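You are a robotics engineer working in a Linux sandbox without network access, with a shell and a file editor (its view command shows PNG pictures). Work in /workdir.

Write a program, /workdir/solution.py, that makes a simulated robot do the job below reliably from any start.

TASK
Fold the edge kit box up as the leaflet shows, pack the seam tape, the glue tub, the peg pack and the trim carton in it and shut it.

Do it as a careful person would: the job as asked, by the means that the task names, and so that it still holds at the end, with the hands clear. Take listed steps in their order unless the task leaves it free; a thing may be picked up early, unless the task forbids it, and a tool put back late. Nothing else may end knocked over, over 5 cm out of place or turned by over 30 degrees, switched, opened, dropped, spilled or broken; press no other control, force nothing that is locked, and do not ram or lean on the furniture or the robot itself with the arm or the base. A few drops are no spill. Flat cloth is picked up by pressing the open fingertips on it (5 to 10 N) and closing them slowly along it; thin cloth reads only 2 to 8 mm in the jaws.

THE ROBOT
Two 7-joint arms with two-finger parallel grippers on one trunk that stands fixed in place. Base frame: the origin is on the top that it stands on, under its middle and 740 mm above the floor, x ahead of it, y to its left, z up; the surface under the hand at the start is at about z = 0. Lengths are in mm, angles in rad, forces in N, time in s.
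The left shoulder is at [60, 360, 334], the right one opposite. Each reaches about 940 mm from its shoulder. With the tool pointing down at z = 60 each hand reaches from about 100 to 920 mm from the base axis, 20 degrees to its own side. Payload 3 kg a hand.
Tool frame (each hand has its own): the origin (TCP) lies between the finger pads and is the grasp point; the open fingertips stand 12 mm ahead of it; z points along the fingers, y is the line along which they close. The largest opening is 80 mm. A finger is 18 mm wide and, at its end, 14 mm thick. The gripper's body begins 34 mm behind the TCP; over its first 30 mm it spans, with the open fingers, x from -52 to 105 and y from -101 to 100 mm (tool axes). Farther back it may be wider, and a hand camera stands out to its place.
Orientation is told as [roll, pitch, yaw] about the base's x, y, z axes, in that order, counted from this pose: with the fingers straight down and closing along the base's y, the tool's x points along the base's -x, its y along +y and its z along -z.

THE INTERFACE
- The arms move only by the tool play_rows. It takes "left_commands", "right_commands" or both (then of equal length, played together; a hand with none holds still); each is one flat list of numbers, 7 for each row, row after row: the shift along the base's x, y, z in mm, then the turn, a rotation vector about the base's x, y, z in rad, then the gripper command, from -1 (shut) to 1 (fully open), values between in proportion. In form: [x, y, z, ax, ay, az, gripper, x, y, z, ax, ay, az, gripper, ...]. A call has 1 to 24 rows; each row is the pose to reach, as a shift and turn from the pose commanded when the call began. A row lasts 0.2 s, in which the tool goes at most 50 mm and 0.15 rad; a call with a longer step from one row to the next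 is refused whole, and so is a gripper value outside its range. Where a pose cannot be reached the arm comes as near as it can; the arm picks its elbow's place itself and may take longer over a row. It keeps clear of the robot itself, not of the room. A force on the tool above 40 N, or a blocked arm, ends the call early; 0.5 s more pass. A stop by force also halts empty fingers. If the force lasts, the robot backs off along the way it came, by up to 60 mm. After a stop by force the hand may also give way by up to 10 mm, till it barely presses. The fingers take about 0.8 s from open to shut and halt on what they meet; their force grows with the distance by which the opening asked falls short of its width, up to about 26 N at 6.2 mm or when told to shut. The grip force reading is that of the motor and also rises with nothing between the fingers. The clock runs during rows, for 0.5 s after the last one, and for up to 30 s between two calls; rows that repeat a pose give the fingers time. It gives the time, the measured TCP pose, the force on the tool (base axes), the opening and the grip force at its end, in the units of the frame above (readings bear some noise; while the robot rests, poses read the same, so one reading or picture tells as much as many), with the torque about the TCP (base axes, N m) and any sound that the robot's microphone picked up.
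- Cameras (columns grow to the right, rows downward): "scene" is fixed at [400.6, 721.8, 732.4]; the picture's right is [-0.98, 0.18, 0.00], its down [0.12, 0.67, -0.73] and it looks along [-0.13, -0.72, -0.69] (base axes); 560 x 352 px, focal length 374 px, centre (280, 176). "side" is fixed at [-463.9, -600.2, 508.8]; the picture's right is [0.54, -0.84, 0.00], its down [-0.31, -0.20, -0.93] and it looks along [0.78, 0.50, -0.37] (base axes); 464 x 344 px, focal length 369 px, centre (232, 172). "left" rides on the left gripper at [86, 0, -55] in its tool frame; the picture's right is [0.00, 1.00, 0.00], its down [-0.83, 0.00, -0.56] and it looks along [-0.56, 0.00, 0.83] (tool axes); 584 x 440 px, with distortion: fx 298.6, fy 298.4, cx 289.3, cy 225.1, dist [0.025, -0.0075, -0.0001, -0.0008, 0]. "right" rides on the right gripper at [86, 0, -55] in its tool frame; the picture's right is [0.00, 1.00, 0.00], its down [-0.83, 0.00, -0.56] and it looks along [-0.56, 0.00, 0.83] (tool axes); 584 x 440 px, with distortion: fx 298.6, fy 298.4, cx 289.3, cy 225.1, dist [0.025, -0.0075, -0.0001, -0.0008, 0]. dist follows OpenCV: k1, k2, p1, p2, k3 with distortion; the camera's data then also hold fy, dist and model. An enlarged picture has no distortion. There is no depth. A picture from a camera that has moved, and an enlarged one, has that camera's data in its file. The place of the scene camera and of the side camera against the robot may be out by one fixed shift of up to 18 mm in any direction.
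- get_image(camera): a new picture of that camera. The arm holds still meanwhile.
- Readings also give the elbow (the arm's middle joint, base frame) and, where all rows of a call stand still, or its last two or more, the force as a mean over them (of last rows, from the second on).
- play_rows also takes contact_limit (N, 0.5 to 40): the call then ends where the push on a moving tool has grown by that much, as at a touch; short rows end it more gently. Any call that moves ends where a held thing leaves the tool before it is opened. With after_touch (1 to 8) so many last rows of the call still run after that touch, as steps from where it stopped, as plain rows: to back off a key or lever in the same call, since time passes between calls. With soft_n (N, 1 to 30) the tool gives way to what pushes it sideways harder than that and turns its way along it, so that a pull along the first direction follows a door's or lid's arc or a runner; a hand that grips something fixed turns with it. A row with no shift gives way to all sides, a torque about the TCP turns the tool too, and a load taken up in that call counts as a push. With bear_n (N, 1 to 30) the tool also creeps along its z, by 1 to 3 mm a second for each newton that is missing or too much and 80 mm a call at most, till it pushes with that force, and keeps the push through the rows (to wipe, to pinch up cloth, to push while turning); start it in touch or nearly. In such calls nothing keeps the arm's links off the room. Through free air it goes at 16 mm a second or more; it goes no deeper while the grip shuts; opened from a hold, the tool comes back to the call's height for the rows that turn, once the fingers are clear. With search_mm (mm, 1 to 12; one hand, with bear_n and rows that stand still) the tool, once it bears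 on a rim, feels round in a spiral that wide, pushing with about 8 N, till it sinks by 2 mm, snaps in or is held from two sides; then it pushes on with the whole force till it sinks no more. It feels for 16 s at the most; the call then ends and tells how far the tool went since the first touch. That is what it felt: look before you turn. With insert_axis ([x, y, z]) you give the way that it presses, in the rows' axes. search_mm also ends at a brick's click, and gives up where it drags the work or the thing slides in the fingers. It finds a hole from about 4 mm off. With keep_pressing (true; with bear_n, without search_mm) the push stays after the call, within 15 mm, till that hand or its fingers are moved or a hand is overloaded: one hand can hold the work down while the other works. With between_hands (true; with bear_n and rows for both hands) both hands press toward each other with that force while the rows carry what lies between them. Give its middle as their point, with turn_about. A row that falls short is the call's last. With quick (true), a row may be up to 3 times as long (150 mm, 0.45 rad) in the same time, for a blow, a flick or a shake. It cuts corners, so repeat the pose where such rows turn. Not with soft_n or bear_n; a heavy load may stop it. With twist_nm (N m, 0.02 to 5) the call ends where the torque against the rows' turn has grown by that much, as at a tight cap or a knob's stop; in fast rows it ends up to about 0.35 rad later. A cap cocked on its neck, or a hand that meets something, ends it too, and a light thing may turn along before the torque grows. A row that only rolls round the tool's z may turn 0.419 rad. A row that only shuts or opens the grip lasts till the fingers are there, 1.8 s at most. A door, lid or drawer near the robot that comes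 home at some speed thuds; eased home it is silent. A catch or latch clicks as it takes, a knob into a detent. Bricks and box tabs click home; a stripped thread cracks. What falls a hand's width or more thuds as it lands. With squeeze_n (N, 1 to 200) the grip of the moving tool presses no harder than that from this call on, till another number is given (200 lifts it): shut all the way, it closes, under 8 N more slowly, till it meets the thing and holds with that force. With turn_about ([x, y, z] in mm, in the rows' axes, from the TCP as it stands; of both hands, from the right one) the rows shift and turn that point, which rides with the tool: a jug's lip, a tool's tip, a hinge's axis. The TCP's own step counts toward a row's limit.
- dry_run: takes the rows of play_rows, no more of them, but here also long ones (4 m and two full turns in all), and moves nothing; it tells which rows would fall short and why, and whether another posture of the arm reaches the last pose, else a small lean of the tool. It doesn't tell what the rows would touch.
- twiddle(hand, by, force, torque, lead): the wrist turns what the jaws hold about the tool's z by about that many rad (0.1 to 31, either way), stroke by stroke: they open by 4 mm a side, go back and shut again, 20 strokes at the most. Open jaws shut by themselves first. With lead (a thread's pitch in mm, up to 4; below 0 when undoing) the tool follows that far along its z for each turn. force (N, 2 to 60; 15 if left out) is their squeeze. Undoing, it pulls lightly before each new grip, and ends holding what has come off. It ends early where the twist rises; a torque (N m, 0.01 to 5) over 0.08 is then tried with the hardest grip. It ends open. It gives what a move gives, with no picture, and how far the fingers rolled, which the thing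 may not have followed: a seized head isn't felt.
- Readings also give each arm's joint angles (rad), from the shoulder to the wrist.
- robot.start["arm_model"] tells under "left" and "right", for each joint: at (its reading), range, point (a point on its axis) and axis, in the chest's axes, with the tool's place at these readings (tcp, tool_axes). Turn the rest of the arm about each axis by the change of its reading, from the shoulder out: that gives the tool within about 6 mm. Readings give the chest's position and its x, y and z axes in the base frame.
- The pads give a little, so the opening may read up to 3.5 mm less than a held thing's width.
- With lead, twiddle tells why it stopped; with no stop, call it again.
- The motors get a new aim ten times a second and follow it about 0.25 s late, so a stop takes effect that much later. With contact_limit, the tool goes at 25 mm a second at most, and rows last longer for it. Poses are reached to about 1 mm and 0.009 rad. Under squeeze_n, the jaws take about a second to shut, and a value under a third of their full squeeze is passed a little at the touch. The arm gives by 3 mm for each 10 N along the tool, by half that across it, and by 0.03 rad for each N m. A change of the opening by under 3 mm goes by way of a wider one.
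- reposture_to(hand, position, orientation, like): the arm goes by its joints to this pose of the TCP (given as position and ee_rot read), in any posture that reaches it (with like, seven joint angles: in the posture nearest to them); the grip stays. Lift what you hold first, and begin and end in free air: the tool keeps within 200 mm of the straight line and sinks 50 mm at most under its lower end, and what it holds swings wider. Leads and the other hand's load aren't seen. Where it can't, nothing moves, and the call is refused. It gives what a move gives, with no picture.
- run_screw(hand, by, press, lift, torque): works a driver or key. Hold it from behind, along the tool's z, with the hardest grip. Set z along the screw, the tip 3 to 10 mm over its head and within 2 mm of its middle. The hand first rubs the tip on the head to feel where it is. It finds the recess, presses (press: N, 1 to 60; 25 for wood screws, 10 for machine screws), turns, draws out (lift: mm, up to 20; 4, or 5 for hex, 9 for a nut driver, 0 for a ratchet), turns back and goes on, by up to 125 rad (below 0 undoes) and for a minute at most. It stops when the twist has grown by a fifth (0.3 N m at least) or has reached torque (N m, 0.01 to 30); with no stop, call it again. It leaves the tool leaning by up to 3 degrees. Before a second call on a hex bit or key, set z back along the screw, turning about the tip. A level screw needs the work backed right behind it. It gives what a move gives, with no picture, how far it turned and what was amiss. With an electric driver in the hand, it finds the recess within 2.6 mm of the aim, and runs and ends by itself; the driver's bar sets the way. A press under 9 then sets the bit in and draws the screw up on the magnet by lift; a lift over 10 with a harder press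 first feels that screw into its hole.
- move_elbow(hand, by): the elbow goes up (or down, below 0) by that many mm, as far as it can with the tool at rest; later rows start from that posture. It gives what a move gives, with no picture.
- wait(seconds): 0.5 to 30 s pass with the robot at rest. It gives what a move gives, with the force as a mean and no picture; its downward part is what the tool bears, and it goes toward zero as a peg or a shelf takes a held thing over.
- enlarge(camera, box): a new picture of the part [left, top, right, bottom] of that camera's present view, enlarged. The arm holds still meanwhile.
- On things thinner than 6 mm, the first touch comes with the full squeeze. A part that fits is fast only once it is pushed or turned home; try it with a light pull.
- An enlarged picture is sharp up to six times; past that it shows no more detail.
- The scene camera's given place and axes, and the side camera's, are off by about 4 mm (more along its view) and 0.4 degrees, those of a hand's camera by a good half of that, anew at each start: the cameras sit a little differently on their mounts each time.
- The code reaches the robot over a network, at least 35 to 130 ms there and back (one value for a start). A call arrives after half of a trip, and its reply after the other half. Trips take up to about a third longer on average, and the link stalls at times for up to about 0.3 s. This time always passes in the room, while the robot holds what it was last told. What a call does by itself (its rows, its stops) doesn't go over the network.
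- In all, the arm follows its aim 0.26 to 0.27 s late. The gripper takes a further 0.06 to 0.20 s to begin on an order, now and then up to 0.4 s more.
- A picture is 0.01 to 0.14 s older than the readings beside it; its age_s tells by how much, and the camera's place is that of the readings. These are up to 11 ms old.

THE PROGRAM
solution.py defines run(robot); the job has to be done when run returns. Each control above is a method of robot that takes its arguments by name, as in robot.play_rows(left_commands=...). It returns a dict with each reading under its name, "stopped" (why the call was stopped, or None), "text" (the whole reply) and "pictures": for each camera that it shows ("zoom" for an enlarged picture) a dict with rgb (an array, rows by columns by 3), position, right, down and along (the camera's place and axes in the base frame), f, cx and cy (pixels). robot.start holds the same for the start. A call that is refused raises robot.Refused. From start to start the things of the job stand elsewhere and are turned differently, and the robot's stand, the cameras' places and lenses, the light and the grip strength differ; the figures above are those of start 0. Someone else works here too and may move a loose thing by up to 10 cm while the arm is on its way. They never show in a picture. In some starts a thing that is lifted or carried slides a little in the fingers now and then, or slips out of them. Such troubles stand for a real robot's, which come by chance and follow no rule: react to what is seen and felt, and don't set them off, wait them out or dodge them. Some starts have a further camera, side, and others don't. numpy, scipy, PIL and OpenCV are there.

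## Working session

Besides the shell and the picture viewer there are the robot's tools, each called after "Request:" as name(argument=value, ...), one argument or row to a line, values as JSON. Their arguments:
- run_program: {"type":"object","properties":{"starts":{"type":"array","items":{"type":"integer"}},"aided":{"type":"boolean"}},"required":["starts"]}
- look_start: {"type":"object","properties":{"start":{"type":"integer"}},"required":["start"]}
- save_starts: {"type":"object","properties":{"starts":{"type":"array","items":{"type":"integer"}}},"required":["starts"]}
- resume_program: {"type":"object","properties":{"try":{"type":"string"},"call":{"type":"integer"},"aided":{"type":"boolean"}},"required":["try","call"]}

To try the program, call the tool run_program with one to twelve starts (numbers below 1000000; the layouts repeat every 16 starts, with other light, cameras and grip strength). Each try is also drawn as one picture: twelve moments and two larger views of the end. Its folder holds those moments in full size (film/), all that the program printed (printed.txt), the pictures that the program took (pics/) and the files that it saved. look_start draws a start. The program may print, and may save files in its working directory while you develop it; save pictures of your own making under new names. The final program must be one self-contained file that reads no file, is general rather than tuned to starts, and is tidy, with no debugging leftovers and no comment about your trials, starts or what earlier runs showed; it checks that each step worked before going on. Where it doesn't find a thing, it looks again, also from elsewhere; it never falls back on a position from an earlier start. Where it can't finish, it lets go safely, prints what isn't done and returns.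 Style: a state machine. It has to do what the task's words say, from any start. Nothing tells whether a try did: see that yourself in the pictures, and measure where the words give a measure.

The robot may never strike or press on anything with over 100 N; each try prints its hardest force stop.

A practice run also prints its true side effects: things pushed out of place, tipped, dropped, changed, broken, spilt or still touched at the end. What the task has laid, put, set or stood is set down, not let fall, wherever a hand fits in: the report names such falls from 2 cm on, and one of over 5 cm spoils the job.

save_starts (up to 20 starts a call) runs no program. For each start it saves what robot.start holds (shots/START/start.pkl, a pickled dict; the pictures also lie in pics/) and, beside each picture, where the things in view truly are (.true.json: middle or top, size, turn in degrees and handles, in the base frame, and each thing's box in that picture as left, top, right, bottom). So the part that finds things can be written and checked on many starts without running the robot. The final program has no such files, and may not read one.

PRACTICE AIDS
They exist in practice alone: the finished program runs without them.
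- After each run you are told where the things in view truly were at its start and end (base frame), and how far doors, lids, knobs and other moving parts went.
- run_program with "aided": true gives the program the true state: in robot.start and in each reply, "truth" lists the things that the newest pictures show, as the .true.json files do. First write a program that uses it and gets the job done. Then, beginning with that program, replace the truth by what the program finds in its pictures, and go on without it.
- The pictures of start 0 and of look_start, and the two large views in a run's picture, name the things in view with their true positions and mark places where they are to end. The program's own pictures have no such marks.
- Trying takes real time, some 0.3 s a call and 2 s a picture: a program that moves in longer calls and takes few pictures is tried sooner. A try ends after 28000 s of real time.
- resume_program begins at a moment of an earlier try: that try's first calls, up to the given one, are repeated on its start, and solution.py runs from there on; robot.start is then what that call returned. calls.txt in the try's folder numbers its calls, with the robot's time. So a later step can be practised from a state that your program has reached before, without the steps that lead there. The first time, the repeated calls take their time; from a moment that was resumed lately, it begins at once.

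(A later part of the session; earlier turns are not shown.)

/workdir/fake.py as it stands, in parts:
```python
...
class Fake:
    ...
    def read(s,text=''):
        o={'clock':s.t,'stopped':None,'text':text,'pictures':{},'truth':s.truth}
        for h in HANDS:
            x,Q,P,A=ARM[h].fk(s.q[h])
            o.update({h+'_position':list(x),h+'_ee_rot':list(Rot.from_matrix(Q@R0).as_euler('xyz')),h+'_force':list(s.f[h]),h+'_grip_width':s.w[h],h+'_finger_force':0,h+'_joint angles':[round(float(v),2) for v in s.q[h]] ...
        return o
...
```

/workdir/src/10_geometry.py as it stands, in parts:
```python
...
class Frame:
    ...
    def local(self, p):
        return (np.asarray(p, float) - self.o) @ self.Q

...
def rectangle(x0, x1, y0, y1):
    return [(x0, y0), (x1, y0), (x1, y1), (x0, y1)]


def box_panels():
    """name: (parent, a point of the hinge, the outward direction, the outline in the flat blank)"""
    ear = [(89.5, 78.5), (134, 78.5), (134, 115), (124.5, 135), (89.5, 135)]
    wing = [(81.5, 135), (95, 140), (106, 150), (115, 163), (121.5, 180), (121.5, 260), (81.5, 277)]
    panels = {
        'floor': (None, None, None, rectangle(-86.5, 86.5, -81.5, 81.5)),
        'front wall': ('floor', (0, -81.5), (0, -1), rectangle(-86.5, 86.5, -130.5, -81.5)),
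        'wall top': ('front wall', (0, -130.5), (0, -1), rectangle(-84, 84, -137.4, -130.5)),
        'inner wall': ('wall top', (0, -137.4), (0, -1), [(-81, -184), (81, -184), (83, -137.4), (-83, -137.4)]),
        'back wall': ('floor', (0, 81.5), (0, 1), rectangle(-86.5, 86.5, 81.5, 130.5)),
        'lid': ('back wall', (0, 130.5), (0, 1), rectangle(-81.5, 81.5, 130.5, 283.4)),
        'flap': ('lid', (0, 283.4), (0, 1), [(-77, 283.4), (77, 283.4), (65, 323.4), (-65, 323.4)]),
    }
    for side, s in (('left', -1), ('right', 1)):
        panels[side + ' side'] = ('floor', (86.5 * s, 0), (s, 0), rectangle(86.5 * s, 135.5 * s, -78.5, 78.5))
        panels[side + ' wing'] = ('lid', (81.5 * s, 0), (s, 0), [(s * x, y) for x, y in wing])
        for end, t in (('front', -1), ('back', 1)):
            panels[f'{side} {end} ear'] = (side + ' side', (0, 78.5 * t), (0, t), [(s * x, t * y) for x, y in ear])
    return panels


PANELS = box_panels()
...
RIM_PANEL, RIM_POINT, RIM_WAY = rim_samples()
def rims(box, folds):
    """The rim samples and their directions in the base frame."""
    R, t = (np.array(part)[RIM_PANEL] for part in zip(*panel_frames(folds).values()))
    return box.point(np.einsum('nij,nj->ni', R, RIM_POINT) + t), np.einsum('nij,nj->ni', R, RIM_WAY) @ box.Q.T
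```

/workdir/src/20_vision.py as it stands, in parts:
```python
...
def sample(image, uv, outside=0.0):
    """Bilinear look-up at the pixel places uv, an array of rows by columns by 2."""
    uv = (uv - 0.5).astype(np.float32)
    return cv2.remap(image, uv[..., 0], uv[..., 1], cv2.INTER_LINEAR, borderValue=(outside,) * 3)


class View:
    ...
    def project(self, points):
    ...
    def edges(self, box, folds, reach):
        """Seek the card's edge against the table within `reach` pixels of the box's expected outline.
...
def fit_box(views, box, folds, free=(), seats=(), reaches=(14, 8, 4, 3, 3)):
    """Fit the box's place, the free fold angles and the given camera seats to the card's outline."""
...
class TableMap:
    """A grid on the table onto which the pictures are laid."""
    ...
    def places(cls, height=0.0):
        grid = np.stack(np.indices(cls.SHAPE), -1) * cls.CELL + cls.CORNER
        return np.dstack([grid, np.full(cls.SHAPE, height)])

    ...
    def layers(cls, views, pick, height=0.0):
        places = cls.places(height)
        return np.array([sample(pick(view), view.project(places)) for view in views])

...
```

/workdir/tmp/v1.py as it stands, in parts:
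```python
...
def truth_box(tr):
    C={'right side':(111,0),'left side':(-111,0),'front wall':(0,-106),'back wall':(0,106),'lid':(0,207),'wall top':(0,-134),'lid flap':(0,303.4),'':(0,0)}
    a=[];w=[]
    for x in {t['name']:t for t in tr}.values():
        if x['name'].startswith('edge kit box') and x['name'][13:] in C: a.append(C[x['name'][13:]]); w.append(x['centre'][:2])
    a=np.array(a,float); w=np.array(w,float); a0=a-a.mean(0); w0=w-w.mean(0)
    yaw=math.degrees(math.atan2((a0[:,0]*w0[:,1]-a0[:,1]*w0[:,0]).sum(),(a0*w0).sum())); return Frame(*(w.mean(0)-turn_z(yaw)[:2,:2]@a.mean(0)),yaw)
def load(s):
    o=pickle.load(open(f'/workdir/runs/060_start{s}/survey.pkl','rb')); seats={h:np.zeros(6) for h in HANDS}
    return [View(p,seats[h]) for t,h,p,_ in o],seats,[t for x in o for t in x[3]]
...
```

```bash
cd /workdir; cat e1.py; echo -------; cat e2.py; echo ------; for r in 044 045 046 047 048 049 059; do d=$(ls -d runs/${r}_* | head -1); echo "=== $d"; python3 - <<EOF
s=open('$d/solution.py').read()
i=s.rfind('@safe')
j=s.rfind('\ndef ',0,i) if i<0 else i
print(s[i if i>0 else -2500:][:3000])
EOF
done
```

```text
@safe
def run(b):
    X=mkbox(246,-175,19); h='right'
    R=X.R(90,30,90)
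    b.play(left=[([400,200,300],R0,1)],right=[edge_pose(X,0,-75.5,120,R)+(1,)])
    drag(b,X,mkbox(275,-48,0)); X=mkbox(275,-48,0)
    b.play(left=[(X.P(65,170,200),X.R(-90),-1),(X.P(65,110,150),X.R(-179),-1)],right=[(X.P(30,-100,140),X.R(100),1),(X.P(-100,-40,130),X.R(179),1)],ang=0.14)
    side(b,X,-1)
    b.play(left=[(X.P(30,140,130),X.R(-90),-1),(X.P(-45,90,130),X.R(0),-1)],right=[(X.P(30,-110,130),X.R(90),1),(X.P(140,-80,130),X.R(0),1)],ang=0.14)
    side(b,X,1)
    b.play(left=[(X.P(30,110,130),X.R(-90),-1)],right=[(X.P(90,-140,130),X.R(90),1)],ang=0.14)
    ear(b,X,1,-1,140,mkbox(275,-52,12))
    X=mkbox(275,-52,12); ear(b,X,-1,-1,140,mkbox(295,-20,27))
    X=mkbox(295,-20,27)
    b.play(left=[(X.P(0,60,100),X.R(-90,10,90),-1)],right=[(X.P(0,-190,130),X.R(90),1)],ang=0.14); rep(b,X,'end')
    front(b,X)
    tuck(b,X)
-------
Q0={'left':[0.65,-0.66,0.0,2.88,0.0,0.92,-1.03],'right':[0.65,-0.66,0.0,2.88,0.0,0.92,-0.82]}
@safe
def run(b):
    X=now(b,mkbox(285,-195,-6),'left'); assume(b,left_side=90,right_side=90,front_wall=90,wall_top=90,inner_wall=90,left_front_ear=90,right_front_ear=90,left_back_ear=90,right_back_ear=90)
    flap(b,X); assume(b,lid_flap=92)
    home(b,X,0,160); X=now(b,X,'left'); wing(b,X,-1); assume(b,left_lid_wing=90)
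    home(b,X,-90,90); X=now(b,X,'right'); G=mkbox(330,-100,33); carry(b,X,G); X=G
    home(b,X,-180,45); X=now(b,X,'left'); wing(b,X,1); assume(b,right_lid_wing=90)
    home(b,X,-90,90); look(b,'right'); X=now(b,X,'left')
    RH=lambda X:X.R(90,23,-90)
    pinch_side(b,X,'right',-1,-45,RH); wing_lift(b,X); assume(b,back_wall=20,lid=5)
    G=mkbox(320,-66,-12); b.play(left=[(G.P(0,230,270),G.R(-90))],right=[G.tip(-86.5,-45,24.5,RH(G))],step=12,ang=0.04); X=G
    b.still('right',3,g=-0.2); b.play(right=[(b.p['right']+[0,0,70],b.R['right'])],step=20)
    home(b,X,-90,90); X=now(b,X,'left'); rep(b,X,'carried')
    a0,b0=KNOWN['back wall'],KNOWN['lid']
    if fake(b): KNOWN.clear()
    pinch_side(b,X,'right',1,-45,lambda X:X.R(90,27,-90))
    close(b,X,a0,b0)
------
=== runs/044_start1
@safe
def run(b):
    FAKE=type(b.r).__name__=='Fake'
    X=mkbox(295,-20,27) if FAKE else true_box(b.last)
    b.play(left=[(X.P(60,110,250),X.R(-150),-1)],right=[(X.P(30,-200,250),X.R(90),1)],ang=0.14)
    b.posture('left',b.p['left'],b.R['left']); b.posture('right',b.p['right'],b.R['right']); rep(b,X,'home')
    b.play(left=[(X.P(-10,80,130),X.R(-180,10,90),-1)],right=[(X.P(0,-190,130),X.R(90),1)],ang=0.14); look(b,'right'); rep(b,X,'end')
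    if not FAKE: X=true_box(b.last)
    front(b,X)
    if not FAKE: X=true_box(b.last)
    tuck(b,X)

=== runs/045_start1
@safe
def run(b):
    X=true_box(b.last)
    tuck(b,X)
    up(b,'right',130); look(b,'right'); rep(b,X,'end')

=== runs/046_start1
@safe
def run(b):
    X=true_box(b.last); h='right'
    pad=lambda y,z,w,l:put(X,(46,y,z),X.R(180,l,-60),(0,-w/2,12))+(w/40-1,)
    b.play(right=[pad(-50,8,36,0)],step=2.5); rep(b,X,'deep')
    for w in (28,22,16,10):
        b.play(right=[pad(-84+w,8,w,0)]*2,step=1); rep(b,X,f'close {b.last["right_grip_width"]} {b.last["right_finger_force"]}',[h])
    b.still(h,6,g=-1,squeeze_n=200); rep(b,X,f'shut {b.last["right_grip_width"]} {b.last["right_finger_force"]}',[h])
    wait(b,3); rep(b,X,f'shut {b.last["right_grip_width"]} {b.last["right_finger_force"]}',[h])
    b.still(h,4,g=-0.3); rep(b,X,'open',[h])
    up(b,'right',130); look(b,'right'); rep(b,X,'end')

=== runs/047_start1
@safe
def run(b):
    X=true_box(b.last); h='right'
    pad=lambda y,z,w,l:put(X,(46,y,z),X.R(180,l,-90),(0,-w/2,12))+(w/40-1,)
    b.play(right=[pad(-50,8,36,0)],step=2.5,squeeze_n=200); rep(b,X,'deep')
    b.play(right=[pad(-58,8,26,0)],step=2.5)
    b.still(h,3,g=-1); rep(b,X,f'shut {b.last["right_grip_width"]} {b.last["right_finger_force"]}',[h])
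    for i in range(8):
        wait(b,1.5); rep(b,X,f'shut {b.last["right_grip_width"]} {b.last["right_finger_force"]} {b.last["text"][-120:] if "clic" in b.last["text"] else ""}',[h])
    b.still(h,4,g=-0.3); rep(b,X,'open',[h])
    up(b,'right',130); look(b,'right'); rep(b,X,'end')

=== runs/048_start1
@safe
def run(b):
    X=true_box(b.last); h='right'; R=X.R(180)
    b.play(right=[X.tip(30,-76,80,R)+(-1,),X.tip(30,-76,60,R)])
    b.move(h,*X.tip(30,-76,45,R),contact_limit=3,step=2); rep(b,X,'touch',[h])
    for F in(6,12,20,28):
        b.still(h,6,bear_n=F,insert_axis=DOWN); rep(b,X,f'press {F}',[h])
    up(b,'right',130); look(b,'right'); rep(b,X,'end')
    b.play(right=[(X.P(30,-40,130),X.R(180,25,90))]); look(b,'right'); look(b,'left')

=== runs/049_start1
@safe
def run(b):
    X=now(b,mkbox(296,-19,26)); assume(b,left_side=90,right_side=90,front_wall=90,wall_top=90,inner_wall=90,left_front_ear=90,right_front_ear=90)
    RH=lambda X:X.R(90,15,-90)
    b.play(left=[(b.p['left']+[0,0,70],b.R['left']),([300,150,250],Rz(D(-90))@R0,-1)],right=[([380,-170,250],X.R(90),0)],ang=0.14)
    b.posture('left',b.p['left'],b.R['left']); b.posture('right',b.p['right'],b.R['right']); rep(b,X,'home')
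    X=now(b,X,'right')
    pinch_side(b,X,'right',1,-45,RH); X=mkbox(285,-195,-6)
    b.play(right=[X.tip(86.5,-45,24.5,RH(X))],step=12,ang=0.04); rep(b,X,'carried')
    b.play(left=[(X.P(-60,170,130),X.R(-90))]); X=now(b,X,'left')
    back_ear(b,X,-1); assume(b,left_back_ear=90); X=now(b,X)
    back_ear(b,X,1); assume(b,right_back_ear=90)
    b.still('right',3,g=0); b.play(right=[(b.p['right']+[0,0,80],b.R['right'])]); home(b,X,-90,90)
    X=now(b,X,'left'); flap(b,X); assume(b,lid_flap=57); rep(b,X,'end')

=== runs/059_start1
@safe
def run(b):
    X=now(b,mkbox(306,24,-20),'right'); log(X.o,math.degrees(X.yaw)); rep(b,X,'start')
    cn=lambda be,s=80:behind(X,*chain(90,be,s),28,w=40,x=-15)
    b.still('right',3,bear_n=10,keep_pressing=True,insert_axis=DOWN); rep(b,X,'standing')
    b.sync('left'); b.play(left=[behind(X,100,36,22,x=-10),behind(X,100,100,25,x=-10),behind(X,12,100,28,x=-15)],step=20); rep(b,X,'over')
    for t in(74,78,81,84): b.play(left=[cn(t)],step=3); rep(b,X,f'swing {t}')
    b.sync('right'); b.play(right=[(b.p['right']+X.Q@[0,-3,6],b.R['right']),(b.p['right']+X.Q@[0,-50,40],b.R['right'])],step=6); look(b,'right'); rep(b,X,'right off')
    b.play(left=[cn(87),cn(90)],step=2); rep(b,X,'down')
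    b.still('left',8,bear_n=8,insert_axis=DOWN); rep(b,X,'pressed'); wait(b,4)
    b.sync('left')
    for dz in(3,2,3,10): b.play(left=[(b.p['left']+[0,0,dz],b.R['left'])],step=2); wait(b,1); rep(b,X,'easing',['left'])
    b.play(left=[(b.p['left']+X.Q@[0,60,130],b.R['left'])],step=25); look(b,'left'); rep(b,X,'off')
    for k in range(5): wait(b,15); log(b.last['clock'],angles(b.last))
```

```bash
cd /workdir; cat fake.py; cat armsim.py; cat kin.py; cat fk.sh L.sh L2.sh mont.py; cat tmp/v1.py; nproc; free -g
```

```text
"""Kinematic stand-in for the robot: postures, reach and arm-arm gaps."""
import numpy as np, math, pickle
from scipy.spatial.transform import Rotation as Rot
from kin import ARM
import armsim
R0=np.diag([-1.,1.,-1.]); HANDS=('left','right')
class Fake:
    class Refused(Exception): pass
    def __init__(s,n=1,q=None):
        S=pickle.load(open(f'/workdir/shots/{n}/start.pkl','rb'))
        s.q={h:np.array(q[h] if q else S[h+'_joint angles'],float) for h in HANDS}
        s.p={};s.R={};s.w={h:80. for h in HANDS}; s.t=0; s.worst=(999,); s.err=0; s.f={h:np.zeros(3) for h in HANDS}; s.truth=[]; s.body=(999,)
        for h in HANDS: s.p[h],s.R[h]=ARM[h].fk(s.q[h])[:2]
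        s.start=dict(S); s.start.update(s.read()); s.fake=True
    def read(s,text=''):
        o={'clock':s.t,'stopped':None,'text':text,'pictures':{},'truth':s.truth}
        for h in HANDS:
            x,Q,P,A=ARM[h].fk(s.q[h])
            o.update({h+'_position':list(x),h+'_ee_rot':list(Rot.from_matrix(Q@R0).as_euler('xyz')),h+'_force':list(s.f[h]),h+'_grip_width':s.w[h],h+'_finger_force':0,h+'_joint angles':[round(float(v),2) for v in s.q[h]],h+'_elbow':list(P[3]),h+'_ft_torque':[0,0,0]})
        return o
    def note(s):
        s.worst=min(s.worst,armsim.gap(s.q['left'],s.q['right']))
        for h in HANDS:
            for n,(a,b,r) in armsim.capsules(h,s.q[h]).items():
                d=armsim.segd(a,b,np.array([0,-15.,0]),np.array([0,-15.,700]))-r-25
                s.body=min(s.body,(d,h,n))
    def take(s):
        t=f'gap {s.worst[0]:.0f} '+'/'.join(s.worst[1:])+(f' ERR {s.err:.0f}' if s.err>1 else '')+(f' mast {s.body[0]:.0f} {s.body[1]}.{s.body[2]}' if s.body[0]<30 else '')
        s.worst=(999,); s.err=0; s.body=(999,); return t
    def play_rows(s,left_commands=None,right_commands=None,**kw):
        C={h:np.array(c).reshape(-1,7) for h,c in zip(HANDS,(left_commands,right_commands)) if c is not None}
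        n=len(next(iter(C.values()))); assert n<=24
        for h,c in C.items():
            d=np.diff(np.vstack([np.zeros(3),c[:,:3]]),axis=0); assert np.linalg.norm(d,axis=1).max()<=50.01
        if 'contact_limit' in kw: n=max(1,n//2)
        for i in range(n):
            for h,c in C.items():
                p=s.p[h]+c[i,:3]; R=Rot.from_rotvec(c[i,3:6]).as_matrix()@s.R[h]
                s.q[h],e=armsim.track(h,s.q[h],p,R); s.err=max(s.err,e); s.w[h]=40*(c[i,6]+1)
            if i%2 or i==n-1: s.note()
        for h,c in C.items():
            s.p[h]=s.p[h]+c[n-1,:3]; s.R[h]=Rot.from_rotvec(c[n-1,3:6]).as_matrix()@s.R[h]
            s.f[h]=-np.array(kw['insert_axis'],float)*kw['bear_n'] if 'insert_axis' in kw else np.zeros(3)
        s.t+=0.2*n+0.6; o=s.read()
        if 'contact_limit' in kw: o['stopped']='contact'
        return o
    def wait(s,seconds): s.t+=seconds; return s.read()
    def get_image(s,camera): return s.read()
    def reposture_to(s,hand,position,orientation,like):
        s.p[hand]=np.array(position); s.R[hand]=Rot.from_euler('xyz',orientation).as_matrix()@R0
        s.q[hand],e=armsim.track(hand,np.array(like,float),s.p[hand],s.R[hand]); s.t+=4; s.note(); return s.read()
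import numpy as np, math
from scipy.spatial.transform import Rotation as Rot
from kin import ARM
def track(h,q,p,R,W=np.ones(7),lam=1e-4,sub=1):
    A_=ARM[h]; lo=A_.rng[:,0]; hi=A_.rng[:,1]; q=q.copy()
    for k in range(30):
        x,Q,P,A=A_.fk(q); e=np.r_[(p-x)/1000,0.3*Rot.from_matrix(R@Q.T).as_rotvec()]
        if np.linalg.norm(e)<1e-4: break
        J=np.vstack([np.cross(A,x-P).T/1000,0.3*A.T]); w=W.copy()
        for _ in range(3):
            dq=w*(J.T@np.linalg.solve((J*w)@J.T+lam*np.eye(6),e)); bad=((q+dq<lo)|(q+dq>hi))&(w>0)
            if not bad.any(): break
            w[bad]=0
        dq*=min(1,0.1/np.abs(dq).max()); q=np.clip(q+dq,lo,hi)
    return q,np.linalg.norm(e)*1000
def capsules(h,q):
    x,R,P,A=ARM[h].fk(q); S=P[1]; E=P[3]; u=A[2]*np.sign(A[2]@(E-S))
    Wc=P[5]+A[5]*((P[4]-P[5])@A[5]); f=A[4]*np.sign(A[4]@(Wc-E)); sd=A[5]*SIDE[h]; z=R[:,2]
    F=x-207*z
    return {'up':(S,S+230*u,62),'elbow':(E-55*A[3],E+55*A[3],60),'fore':(Wc-320*f,Wc-210*f,60),'bulge':(Wc-200*f+70*sd,Wc+85*sd,42),
     'l6':(Wc-20*sd,Wc+60*sd,52),'l67':(Wc,F,48),'l7':(F-50*z,x-125*z,45),'hand':(x-67*z-70*R[:,1],x-67*z+70*R[:,1],31),'cam':(x-62*z+90*R[:,0],x-76*z,15)}
SIDE={'left':-1,'right':1}
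def segd(a,b,c,d):
    t=np.linspace(0,1,9)[:,None]; p=a+(b-a)*t; v=d-c; s=np.clip((p-c)@v/(v@v),0,1)[:,None]
    return np.linalg.norm(p-c-s*v,axis=1).min()
def gap(ql,qr,skip=('hand','cam')):
    L=capsules('left',ql); R=capsules('right',qr)
    return min((segd(*a[:2],*b[:2])-a[2]-b[2],n,m) for n,a in L.items() for m,b in R.items() if not(n in skip and m in skip))
import numpy as np, pickle, math
from scipy.spatial.transform import Rotation as Rot
def rod(k,a):
    K=np.array([[0,-k[2],k[1]],[k[2],0,-k[0]],[-k[1],k[0],0]])
    return np.eye(3)+math.sin(a)*K+(1-math.cos(a))*K@K
class Arm:
    def __init__(s,start,h):
        m=start['arm_model'][h]; c=np.array([0,0,334.])
        s.at=np.array(m['at']); s.rng=np.array(m['range']); s.pt=np.array(m['point'])+c
        s.ax=np.array(m['axis']); s.ax/=np.linalg.norm(s.ax,axis=1)[:,None]
        s.tcp=np.array(m['tcp'])+c; s.Rt=np.array(m['tool_axes']).T
    def fk(s,q):
        R=np.eye(3); t=np.zeros(3); P=[];A=[];Ts=[]
        for i in range(7):
            P.append(R@s.pt[i]+t); A.append(R@s.ax[i])
            Q=rod(s.ax[i],q[i]-s.at[i]); t=t+R@(s.pt[i]-Q@s.pt[i]); R=R@Q; Ts.append((R,t))
        return R@s.tcp+t,R@s.Rt,np.array(P),np.array(A)
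    def ik(s,p,R,q,margin=0.03,it=60,qref=None):
        q=q.copy(); lo=s.rng[:,0]+margin; hi=s.rng[:,1]-margin; mid=(lo+hi)/2
        for k in range(it):
            x,Q,P,A=s.fk(q)
            e=np.r_[(p-x)/300,Rot.from_matrix(R@Q.T).as_rotvec()]
            n=np.linalg.norm(e)
            if n<1e-3 and k>5: break
            if n>0.4: e*=0.4/n
            J=np.vstack([np.cross(A,x-P).T/300,A.T])
            w=np.ones(7)
            for _ in range(3):
                Jw=J*w; Ji=(Jw.T@np.linalg.inv(Jw@Jw.T+1e-4*np.eye(6)))*w[:,None]
                u=(q-mid)/(hi-mid); g=-0.05*u**5 if qref is None else 0.2*(qref-q)
                dq=Ji@e+(np.eye(7)-Ji@J)@(g*w)
                bad=((q+dq<lo)|(q+dq>hi))&(w>0)
                if not bad.any(): break
                w[bad]=0
            q=np.clip(q+dq,lo,hi)
        x,Q,P,A=s.fk(q)
        return q,np.linalg.norm(p-x)+300*np.linalg.norm(Rot.from_matrix(R@Q.T).as_rotvec())
S=pickle.load(open('/workdir/shots/0/start.pkl','rb'))
ARM={h:Arm(S,h) for h in('left','right')}
#!/bin/sh
# run an experiment on the kinematic stand-in
cat base.py steps.py $1 > tmp/fake_sol.py
cat >> tmp/fake_sol.py <<'EOT'
import sys; sys.path.insert(0,'/workdir')
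import fake as fake_
run(fake_.Fake(int(sys.argv[1]) if len(sys.argv)>1 else 1,globals().get('Q0')))
EOT
cd tmp; shift; python3 fake_sol.py $@; cat log.txt
#!/bin/bash
cat $(ls -d /workdir/runs/* | tail -1)/log.txt | sed -e 's/ !l.body-[a-z ]* -\?[0-9]*//g' | cut -c1-230
#!/bin/bash
./L.sh | sed -e 's/RS=.. //; s/LS=.. //; s/RFE=.. //; s/LFE=.. //; s/FW=.. //; s/WT=.. //; s/IW=.. //; s/!r.cam-right front ear 2//'
import sys
from PIL import Image
a=[Image.open(p).convert('RGB') for p in sys.argv[1:]]
n=len(a); c=min(n,2) if n<5 else 3; w=max(x.width for x in a); h=max(x.height for x in a)
o=Image.new('RGB',(w*c,h*((n+c-1)//c)))
for i,x in enumerate(a): o.paste(x,(w*(i%c),h*(i//c)))
o.save('/workdir/tmp/v.png')
import pickle,time,sys
exec(open('/workdir/src/10_geometry.py').read()); exec(open('/workdir/src/20_vision.py').read())
np.set_printoptions(precision=2,suppress=True,linewidth=200)
def truth_box(tr):
    C={'right side':(111,0),'left side':(-111,0),'front wall':(0,-106),'back wall':(0,106),'lid':(0,207),'wall top':(0,-134),'lid flap':(0,303.4),'':(0,0)}
    a=[];w=[]
    for x in {t['name']:t for t in tr}.values():
        if x['name'].startswith('edge kit box') and x['name'][13:] in C: a.append(C[x['name'][13:]]); w.append(x['centre'][:2])
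    a=np.array(a,float); w=np.array(w,float); a0=a-a.mean(0); w0=w-w.mean(0)
    yaw=math.degrees(math.atan2((a0[:,0]*w0[:,1]-a0[:,1]*w0[:,0]).sum(),(a0*w0).sum())); return Frame(*(w.mean(0)-turn_z(yaw)[:2,:2]@a.mean(0)),yaw)
def load(s):
    o=pickle.load(open(f'/workdir/runs/060_start{s}/survey.pkl','rb')); seats={h:np.zeros(6) for h in HANDS}
    return [View(p,seats[h]) for t,h,p,_ in o],seats,[t for x in o for t in x[3]]
if __name__=='__main__':
  E={}
  for s in(0,1,2,5,7,10,14,15):
    t=time.time(); V,seats,tr=load(s); T=truth_box(tr)
    B=search_box(V,{}); t1=time.time()-t
    f=fit_box(V,B,{},seats=list(seats.values()))
    print(s,'coarse',T.local(B.o)[:2],round(B.yaw-T.yaw,1),'fine',T.local(f.box.o)[:2],round(f.box.yaw-T.yaw,2),f.matched,round(f.share,2),*seats.values(),round(t1,1),round(time.time()-t,1))
    pts,ways=rims(f.box,{})
    for v in V:
        i,n,uv,_=v.edges(f.box,{},3); r=((uv-v.project(pts[i]))*n).sum(1)
        out=np.cross(ways[i],[0,0,1]); k=((v.project(pts[i]+out)-v.project(pts[i]))*n).sum(1)
        for a,b,c in zip(i,r,k): E.setdefault((list(PANELS)[RIM_PANEL[a]],tuple(np.round(RIM_WAY[a][:2],2).tolist())),[]).append((b,abs(c)))
  for k,v in E.items():
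    v=np.array(v)
    if len(v)>60: print(k,len(v),f'px {np.median(v[:,0]):.2f} mm {np.median(v[:,0]/v[:,1]):.2f} sd {np.std(v[:,0]):.2f}')
2
               total        used        free      shared  buff/cache   available
Mem:               3           0           3           0           0           3
Swap:              0           0           0
```

```bash
cd /workdir; cat > tmp/v2.py <<'EOF'
import sys; sys.path.insert(0,'tmp')
from v1 import *
# residuals per rim sample against the true box, seats fitted
acc={}
for s in(0,1,2,5,7,10,14,15):
    V,seats,tr=load(s); T=truth_box(tr)
    f=fit_box(V,T,{},seats=list(seats.values()),reaches=(8,4,3,3))
    pts,ways=rims(f.box,{})
    for v in V:
        i,n,uv,_=v.edges(f.box,{},5); r=((uv-v.project(pts[i]))*n).sum(1)
        out=np.cross(ways[i],[0,0,1]); k=((v.project(pts[i]+out)-v.project(pts[i]))*n).sum(1)
        for a,b,c,o in zip(i,r,k,out):
            if abs(c)>0.4:
                p=T.local(pts[a]+o*b/c); acc.setdefault(a//2,[]).append(p[:2])
import PIL.Image as I, PIL.ImageDraw as Dr
im=I.new('RGB',(1000,1700),'white'); d=Dr.Draw(im); g=lambda p:(500+3*p[0],1050-3*p[1])
for n,(_,_,_,o) in PANELS.items(): d.polygon([g(p) for p in o],outline='gray')
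rows={}
for a,v in acc.items():
    if len(v)>8:
        p=np.median(v,0); x,y=g(p); d.ellipse([x-1.5,y-1.5,x+1.5,y+1.5],fill='red'); rows.setdefault(list(PANELS)[RIM_PANEL[2*a]],[]).append((a,p))
for k,v in rows.items():
    if 'left' not in k or 1: print(k,' '.join(f'({p[0]:.1f},{p[1]:.1f})' for a,p in sorted(v,key=lambda t:t[0])))
im.save('tmp/v.png')
EOF
python3 tmp/v2.py
```

```text
inner wall (-74.9,-184.4) (-68.2,-184.5) (-61.4,-187.2) (-54.7,-187.3) (-47.9,-187.4) (-41.2,-187.4) (-34.4,-187.0) (-27.7,-184.4) (-20.9,-184.3) (-14.2,-184.3) (-7.4,-184.2) (-0.7,-184.4) (6.1,-184.3) (12.8,-184.3) (19.6,-184.3) (26.3,-184.4) (33.1,-187.0) (39.8,-187.2) (46.6,-187.2) (53.3,-187.2) (60.1,-187.1) (66.8,-184.7) (73.6,-184.2) (80.6,-178.3) (81.0,-171.6) (81.5,-165.0) (82.0,-158.3) (82.3,-151.7) (82.7,-145.1) (-84.0,-145.2) (-83.6,-151.9) (-83.0,-158.6) (-82.6,-165.2) (-82.3,-171.8) (-81.9,-178.5)
right side (134.8,-72.6) (134.9,-65.8) (134.8,-59.0) (134.9,-52.1) (134.9,-45.3) (134.9,-38.5) (134.9,-31.7) (134.9,-24.8) (134.9,-18.0) (134.9,-11.2) (134.9,-4.3) (134.9,2.6) (134.9,9.5) (134.9,16.1) (134.9,22.9) (134.9,29.8) (134.9,36.6) (134.9,43.4) (134.9,50.2) (134.9,57.3) (134.9,64.1) (134.8,70.9)
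right front ear (133.1,-85.5) (133.1,-91.6) (133.2,-97.7) (133.1,-103.8) (133.1,-109.9) (131.3,-121.2) (128.8,-126.2) (126.3,-131.1) (118.0,-138.0) (112.1,-138.0) (106.3,-138.0) (100.5,-138.0) (94.6,-138.1)
flap (74.7,289.2) (72.6,295.8) (70.8,302.4) (68.8,309.2) (66.7,315.9) (57.7,323.6) (50.8,324.0) (44.0,323.7) (37.2,323.9) (30.3,323.7) (23.4,323.8) (16.6,323.6) (9.8,324.1) (2.9,323.8) (-3.9,324.1) (-10.7,323.9) (-17.6,324.0) (-24.4,323.7) (-31.3,323.9) (-38.2,323.9) (-45.0,323.9) (-51.8,323.6) (-58.7,323.8) (-68.4,316.0) (-70.5,309.3) (-72.3,302.8) (-74.4,295.9) (-76.2,289.2)
left side (-136.1,-72.8) (-136.1,-66.0) (-136.1,-59.2) (-136.2,-52.4) (-136.2,-45.5) (-136.1,-38.7) (-136.1,-31.9) (-136.1,-25.1) (-136.2,-18.2) (-136.1,-11.4) (-136.1,-4.6) (-136.1,2.2) (-136.2,9.1) (-136.2,15.9) (-136.2,22.7) (-136.1,29.5) (-136.2,36.4) (-136.1,43.2) (-136.1,50.0) (-136.1,56.8) (-136.0,63.7) (-136.0,70.5)
left wing (-85.9,137.9) (-98.3,143.5) (-101.9,147.1) (-108.3,154.4) (-111.3,158.8) (-116.9,168.4) (-119.6,173.9) (-123.7,186.2) (-123.7,192.9) (-123.6,199.6) (-123.6,206.2) (-123.6,212.2) (-123.6,218.8) (-123.5,225.5) (-123.5,232.2) (-123.6,238.8) (-123.8,245.5) (-123.6,252.2) (-116.9,263.2) (-111.1,265.6) (-105.2,268.0) (-99.5,270.3) (-93.7,272.4) (-88.0,274.8)
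left front ear (-134.1,-85.8) (-134.1,-91.8) (-134.2,-97.9) (-134.2,-104.0) (-134.2,-110.1) (-132.5,-121.3) (-130.4,-126.2) (-127.6,-131.2) (-119.4,-138.1) (-113.5,-138.1) (-107.7,-138.0) (-101.9,-138.2) (-96.0,-138.1)
left back ear (-134.3,83.4) (-134.3,89.5) (-134.3,95.6) (-134.4,101.7) (-134.3,107.7) (-132.0,119.5) (-129.6,124.5) (-127.1,129.5) (-119.2,134.6) (-113.4,134.5) (-107.6,134.6) (-101.7,134.5)
right wing (84.8,137.7) (97.0,143.8) (100.5,147.3) (106.9,154.6) (109.8,159.1) (115.4,168.2) (118.2,173.7) (122.3,185.7) (122.2,192.4) (122.3,199.0) (122.3,205.7) (122.2,212.4) (122.1,219.0) (122.2,225.7) (122.1,232.4) (122.3,239.0) (122.3,245.7) (122.1,252.4) (115.9,262.9) (110.1,265.2) (104.4,267.3) (98.6,269.7) (92.8,272.1) (87.0,274.2)
right back ear (132.8,83.7) (132.9,89.9) (132.9,96.0) (132.9,102.1) (132.9,108.1) (130.7,119.1) (128.2,124.0) (125.8,129.0) (118.1,134.4) (112.3,134.5) (106.4,134.5) (100.6,134.5) (94.8,134.0)
```

```bash
cd /workdir; python3 - <<'EOF'
s=open('src/10_geometry.py').read()
s=s.replace("""    ear = [(89.5, 78.5), (134, 78.5), (134, 115), (124.5, 135), (89.5, 135)]
    wing = [(81.5, 135), (95, 140), (106, 150), (115, 163), (121.5, 180), (121.5, 260), (81.5, 277)]
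""","""    wing = [(81.5, 136.5), (96, 142.5), (107, 153.5), (116.5, 169), (122.9, 183), (122.9, 260.5), (81.5, 277)]
""")
s=s.replace("""        for end, t in (('front', -1), ('back', 1)):
""","""        for end, t, tip in (('front', -1, 138), ('back', 1, 134.5)):
            ear = [(89.5, 78.5), (133.6, 78.5), (133.6, tip - 20), (123.6, tip), (89.5, tip)]
""")
s=s.replace("[(-81, -184), (81, -184), (83, -137.4), (-83, -137.4)]","[(-81, -184.3), (81, -184.3), (83.7, -137.4), (-83.7, -137.4)]")
s=s.replace("[(-77, 283.4), (77, 283.4), (65, 323.4), (-65, 323.4)]","[(-77, 283.4), (77, 283.4), (65.3, 323.8), (-65.3, 323.8)]")
s=s.replace("""    for side, s in (('left', -1), ('right', 1)):
""","""    for side, s in (('left', -1), ('right', 1)):
        panels[side + ' tab'] = ('inner wall', (0, -184.3), (0, -1), rectangle(30 * s, 63 * s, -187.2, -184.3))
""")
open('src/10_geometry.py','w').write(s)
EOF
cat > tmp/v3.py <<'EOF'
import sys; sys.path.insert(0,'tmp')
from v1 import *
for d in((0,0),(0.5,0.5),(-0.5,-0.5)):
  o=[];S=[]
  for s in(0,1,2,5,7,10,14,15):
    V,seats,tr=load(s); T=truth_box(tr)
    for v in V: v.centre=v.centre+d
    f=fit_box(V,T,{},seats=list(seats.values()),reaches=(8,4,3,3))
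    o.append([*T.local(f.box.o)[:2],f.box.yaw-T.yaw,f.share]); S+=list(seats.values())
  o=np.array(o); print(d,'mean',o.mean(0),'sd',o.std(0)); print('  seats',np.mean(S,0),np.std(S,0))
print([ (t['name'],t['centre']) for t in tr[:6]])
EOF
python3 tmp/v3.py
```

```text
(0, 0) mean [-0.37 -0.13  0.01  0.98] sd [0.19 0.67 0.05 0.01]
  seats [ 0.22 -1.64  0.95 -0.02  0.01  0.02] [1.09 1.44 3.39 0.11 0.11 0.07]
(0.5, 0.5) mean [-0.36 -0.16  0.    0.98] sd [0.2  0.65 0.05 0.01]
  seats [ 0.64 -1.25  0.95 -0.06  0.04  0.02] [1.09 1.42 3.34 0.11 0.11 0.07]
(-0.5, -0.5) mean [-0.38 -0.09  0.01  0.98] sd [0.19 0.67 0.05 0.01]
  seats [-0.2  -2.05  0.94  0.02 -0.02  0.02] [1.08 1.47 3.44 0.11 0.11 0.07]Traceback (most recent call last):
  File "/workdir/tmp/v3.py", line 11, in <module>
    print([ (t['name'],t['centre']) for t in tr[:6]])
                       ~^^^^^^^^^^
KeyError: 'centre'
```

```bash
cd /workdir; cat > tmp/v4.py <<'EOF'
import sys; sys.path.insert(0,'tmp')
from v1 import *
import PIL.Image as I
rows=[]
for s in(0,1,2,5,7,10,14,15):
    V,seats,tr=load(s)
    P=TableMap.places(0)
    L=np.array([sample(v.rgb,v.project(P),np.nan) for v in V[2:6]])
    import warnings; warnings.simplefilter('ignore')
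    im=np.nan_to_num(np.nanmedian(L,0))
    f0=TableMap.layers(V,lambda v:v.table,0).max(0); f1=TableMap.layers(V,lambda v:v.table,55).max(0)
    m=np.dstack([f0*255,f1*255,f1*0+60])
    rows.append(np.hstack([im[::-1,::-1],m[::-1,::-1]]))
im=np.hstack([np.vstack(rows[:4]),np.vstack(rows[4:])])
I.fromarray(np.uint8(np.clip(im,0,255))).save('tmp/v.png')
EOF
python3 tmp/v4.py
```

```text
(no output)
```

View /workdir/tmp/v.png

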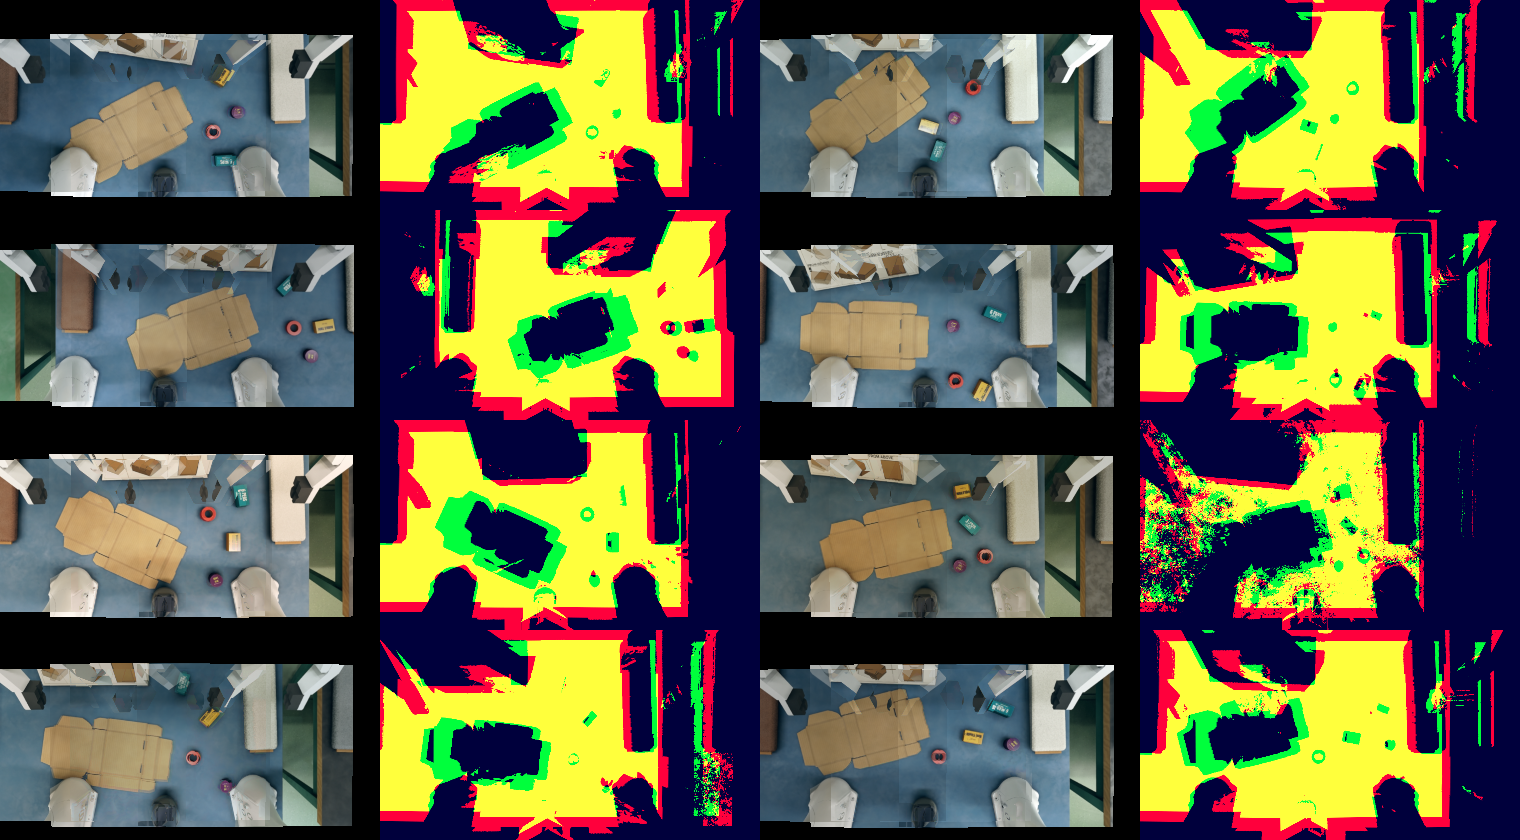

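```bash
cd /workdir; cat > tmp/v5.py <<'EOF'
import sys; sys.path.insert(0,'tmp')
from v1 import *
import PIL.Image as I
for s in(0,14):
    V,seats,tr=load(s)
    print({t['name']:{k:v for k,v in t.items() if k not in('name','box')} for t in tr if not t['name'].startswith('edge kit box')})
ims=[]
for s in(0,1,14,7):
    o=pickle.load(open(f'/workdir/runs/060_start{s}/survey.pkl','rb'))
    print([(t,h) for t,h,p,_ in o])
    ims.append(np.hstack([o[k][2]['rgb'] for k in(1,3,7)]))
I.fromarray(np.vstack(ims)).resize((1314,1320)).save('tmp/v.png')
EOF
python3 tmp/v5.py
```

```text
{'seam tape': {'centre': [191.0, -189.0, 10.0], 'size': [54.0, 54.0, 19.0], 'yaw': -6.0, 'tilt': 0, 'foot_top_z': [0.0, 19.0]}, 'glue tub': {'centre': [266.0, -281.0, 12.0], 'size': [50.0, 50.0, 23.0], 'yaw': -82.0, 'tilt': 0, 'foot_top_z': [0.0, 23.0]}, 'peg pack': {'centre': [83.0, -235.0, 11.0], 'size': [80.0, 40.0, 22.0], 'yaw': 92.0, 'tilt': 0, 'foot_top_z': [0.0, 22.0]}, 'trim carton': {'centre': [406.0, -227.0, 10.0], 'size': [70.0, 45.0, 20.0], 'yaw': 148.0, 'tilt': 0, 'foot_top_z': [0.0, 20.0]}, 'box leaflet': {'centre': [580.0, 83.0, 133.0], 'size': [420.0, 193.0, 265.0], 'yaw': -99.0, 'tilt': 0, 'foot_top_z': [0.0, 265.0]}, 'fabric bolt': {'centre': [464.0, -480.0, 20.0], 'size': [130.0, 480.0, 40.0], 'yaw': -89.0, 'tilt': 0, 'foot_top_z': [0.0, 40.0]}}
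{'seam tape': {'centre': [176.0, -234.0, 10.0], 'size': [54.0, 54.0, 19.0], 'yaw': -162.0, 'tilt': 0, 'foot_top_z': [0.0, 19.0]}, 'glue tub': {'centre': [141.0, -135.0, 12.0], 'size': [50.0, 50.0, 23.0], 'yaw': 59.0, 'tilt': 0, 'foot_top_z': [0.0, 23.0]}, 'peg pack': {'centre': [297.0, -173.0, 11.0], 'size': [80.0, 40.0, 22.0], 'yaw': -134.0, 'tilt': 0, 'foot_top_z': [0.0, 22.0]}, 'trim carton': {'centre': [427.0, -149.0, 10.0], 'size': [70.0, 45.0, 20.0], 'yaw': 99.0, 'tilt': 0, 'foot_top_z': [0.0, 20.0]}, 'box leaflet': {'centre': [572.0, 236.0, 133.0], 'size': [420.0, 193.0, 265.0], 'yaw': -95.0, 'tilt': 0, 'foot_top_z': [0.0, 265.0]}, 'fabric bolt': {'centre': [464.0, -380.0, 20.0], 'size': [130.0, 480.0, 40.0], 'yaw': -89.0, 'tilt': 0, 'foot_top_z': [0.0, 40.0]}}
[('C', 'left'), ('C', 'right'), ('A2', 'left'), ('A2', 'right'), ('A1', 'left'), ('A1', 'right'), ('B', 'left'), ('B', 'right')]
[('C', 'left'), ('C', 'right'), ('A2', 'left'), ('A2', 'right'), ('A1', 'left'), ('A1', 'right'), ('B', 'left'), ('B', 'right')]
[('C', 'left'), ('C', 'right'), ('A2', 'left'), ('A2', 'right'), ('A1', 'left'), ('A1', 'right'), ('B', 'left'), ('B', 'right')]
[('C', 'left'), ('C', 'right'), ('A2', 'left'), ('A2', 'right'), ('A1', 'left'), ('A1', 'right'), ('B', 'left'), ('B', 'right')]
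```

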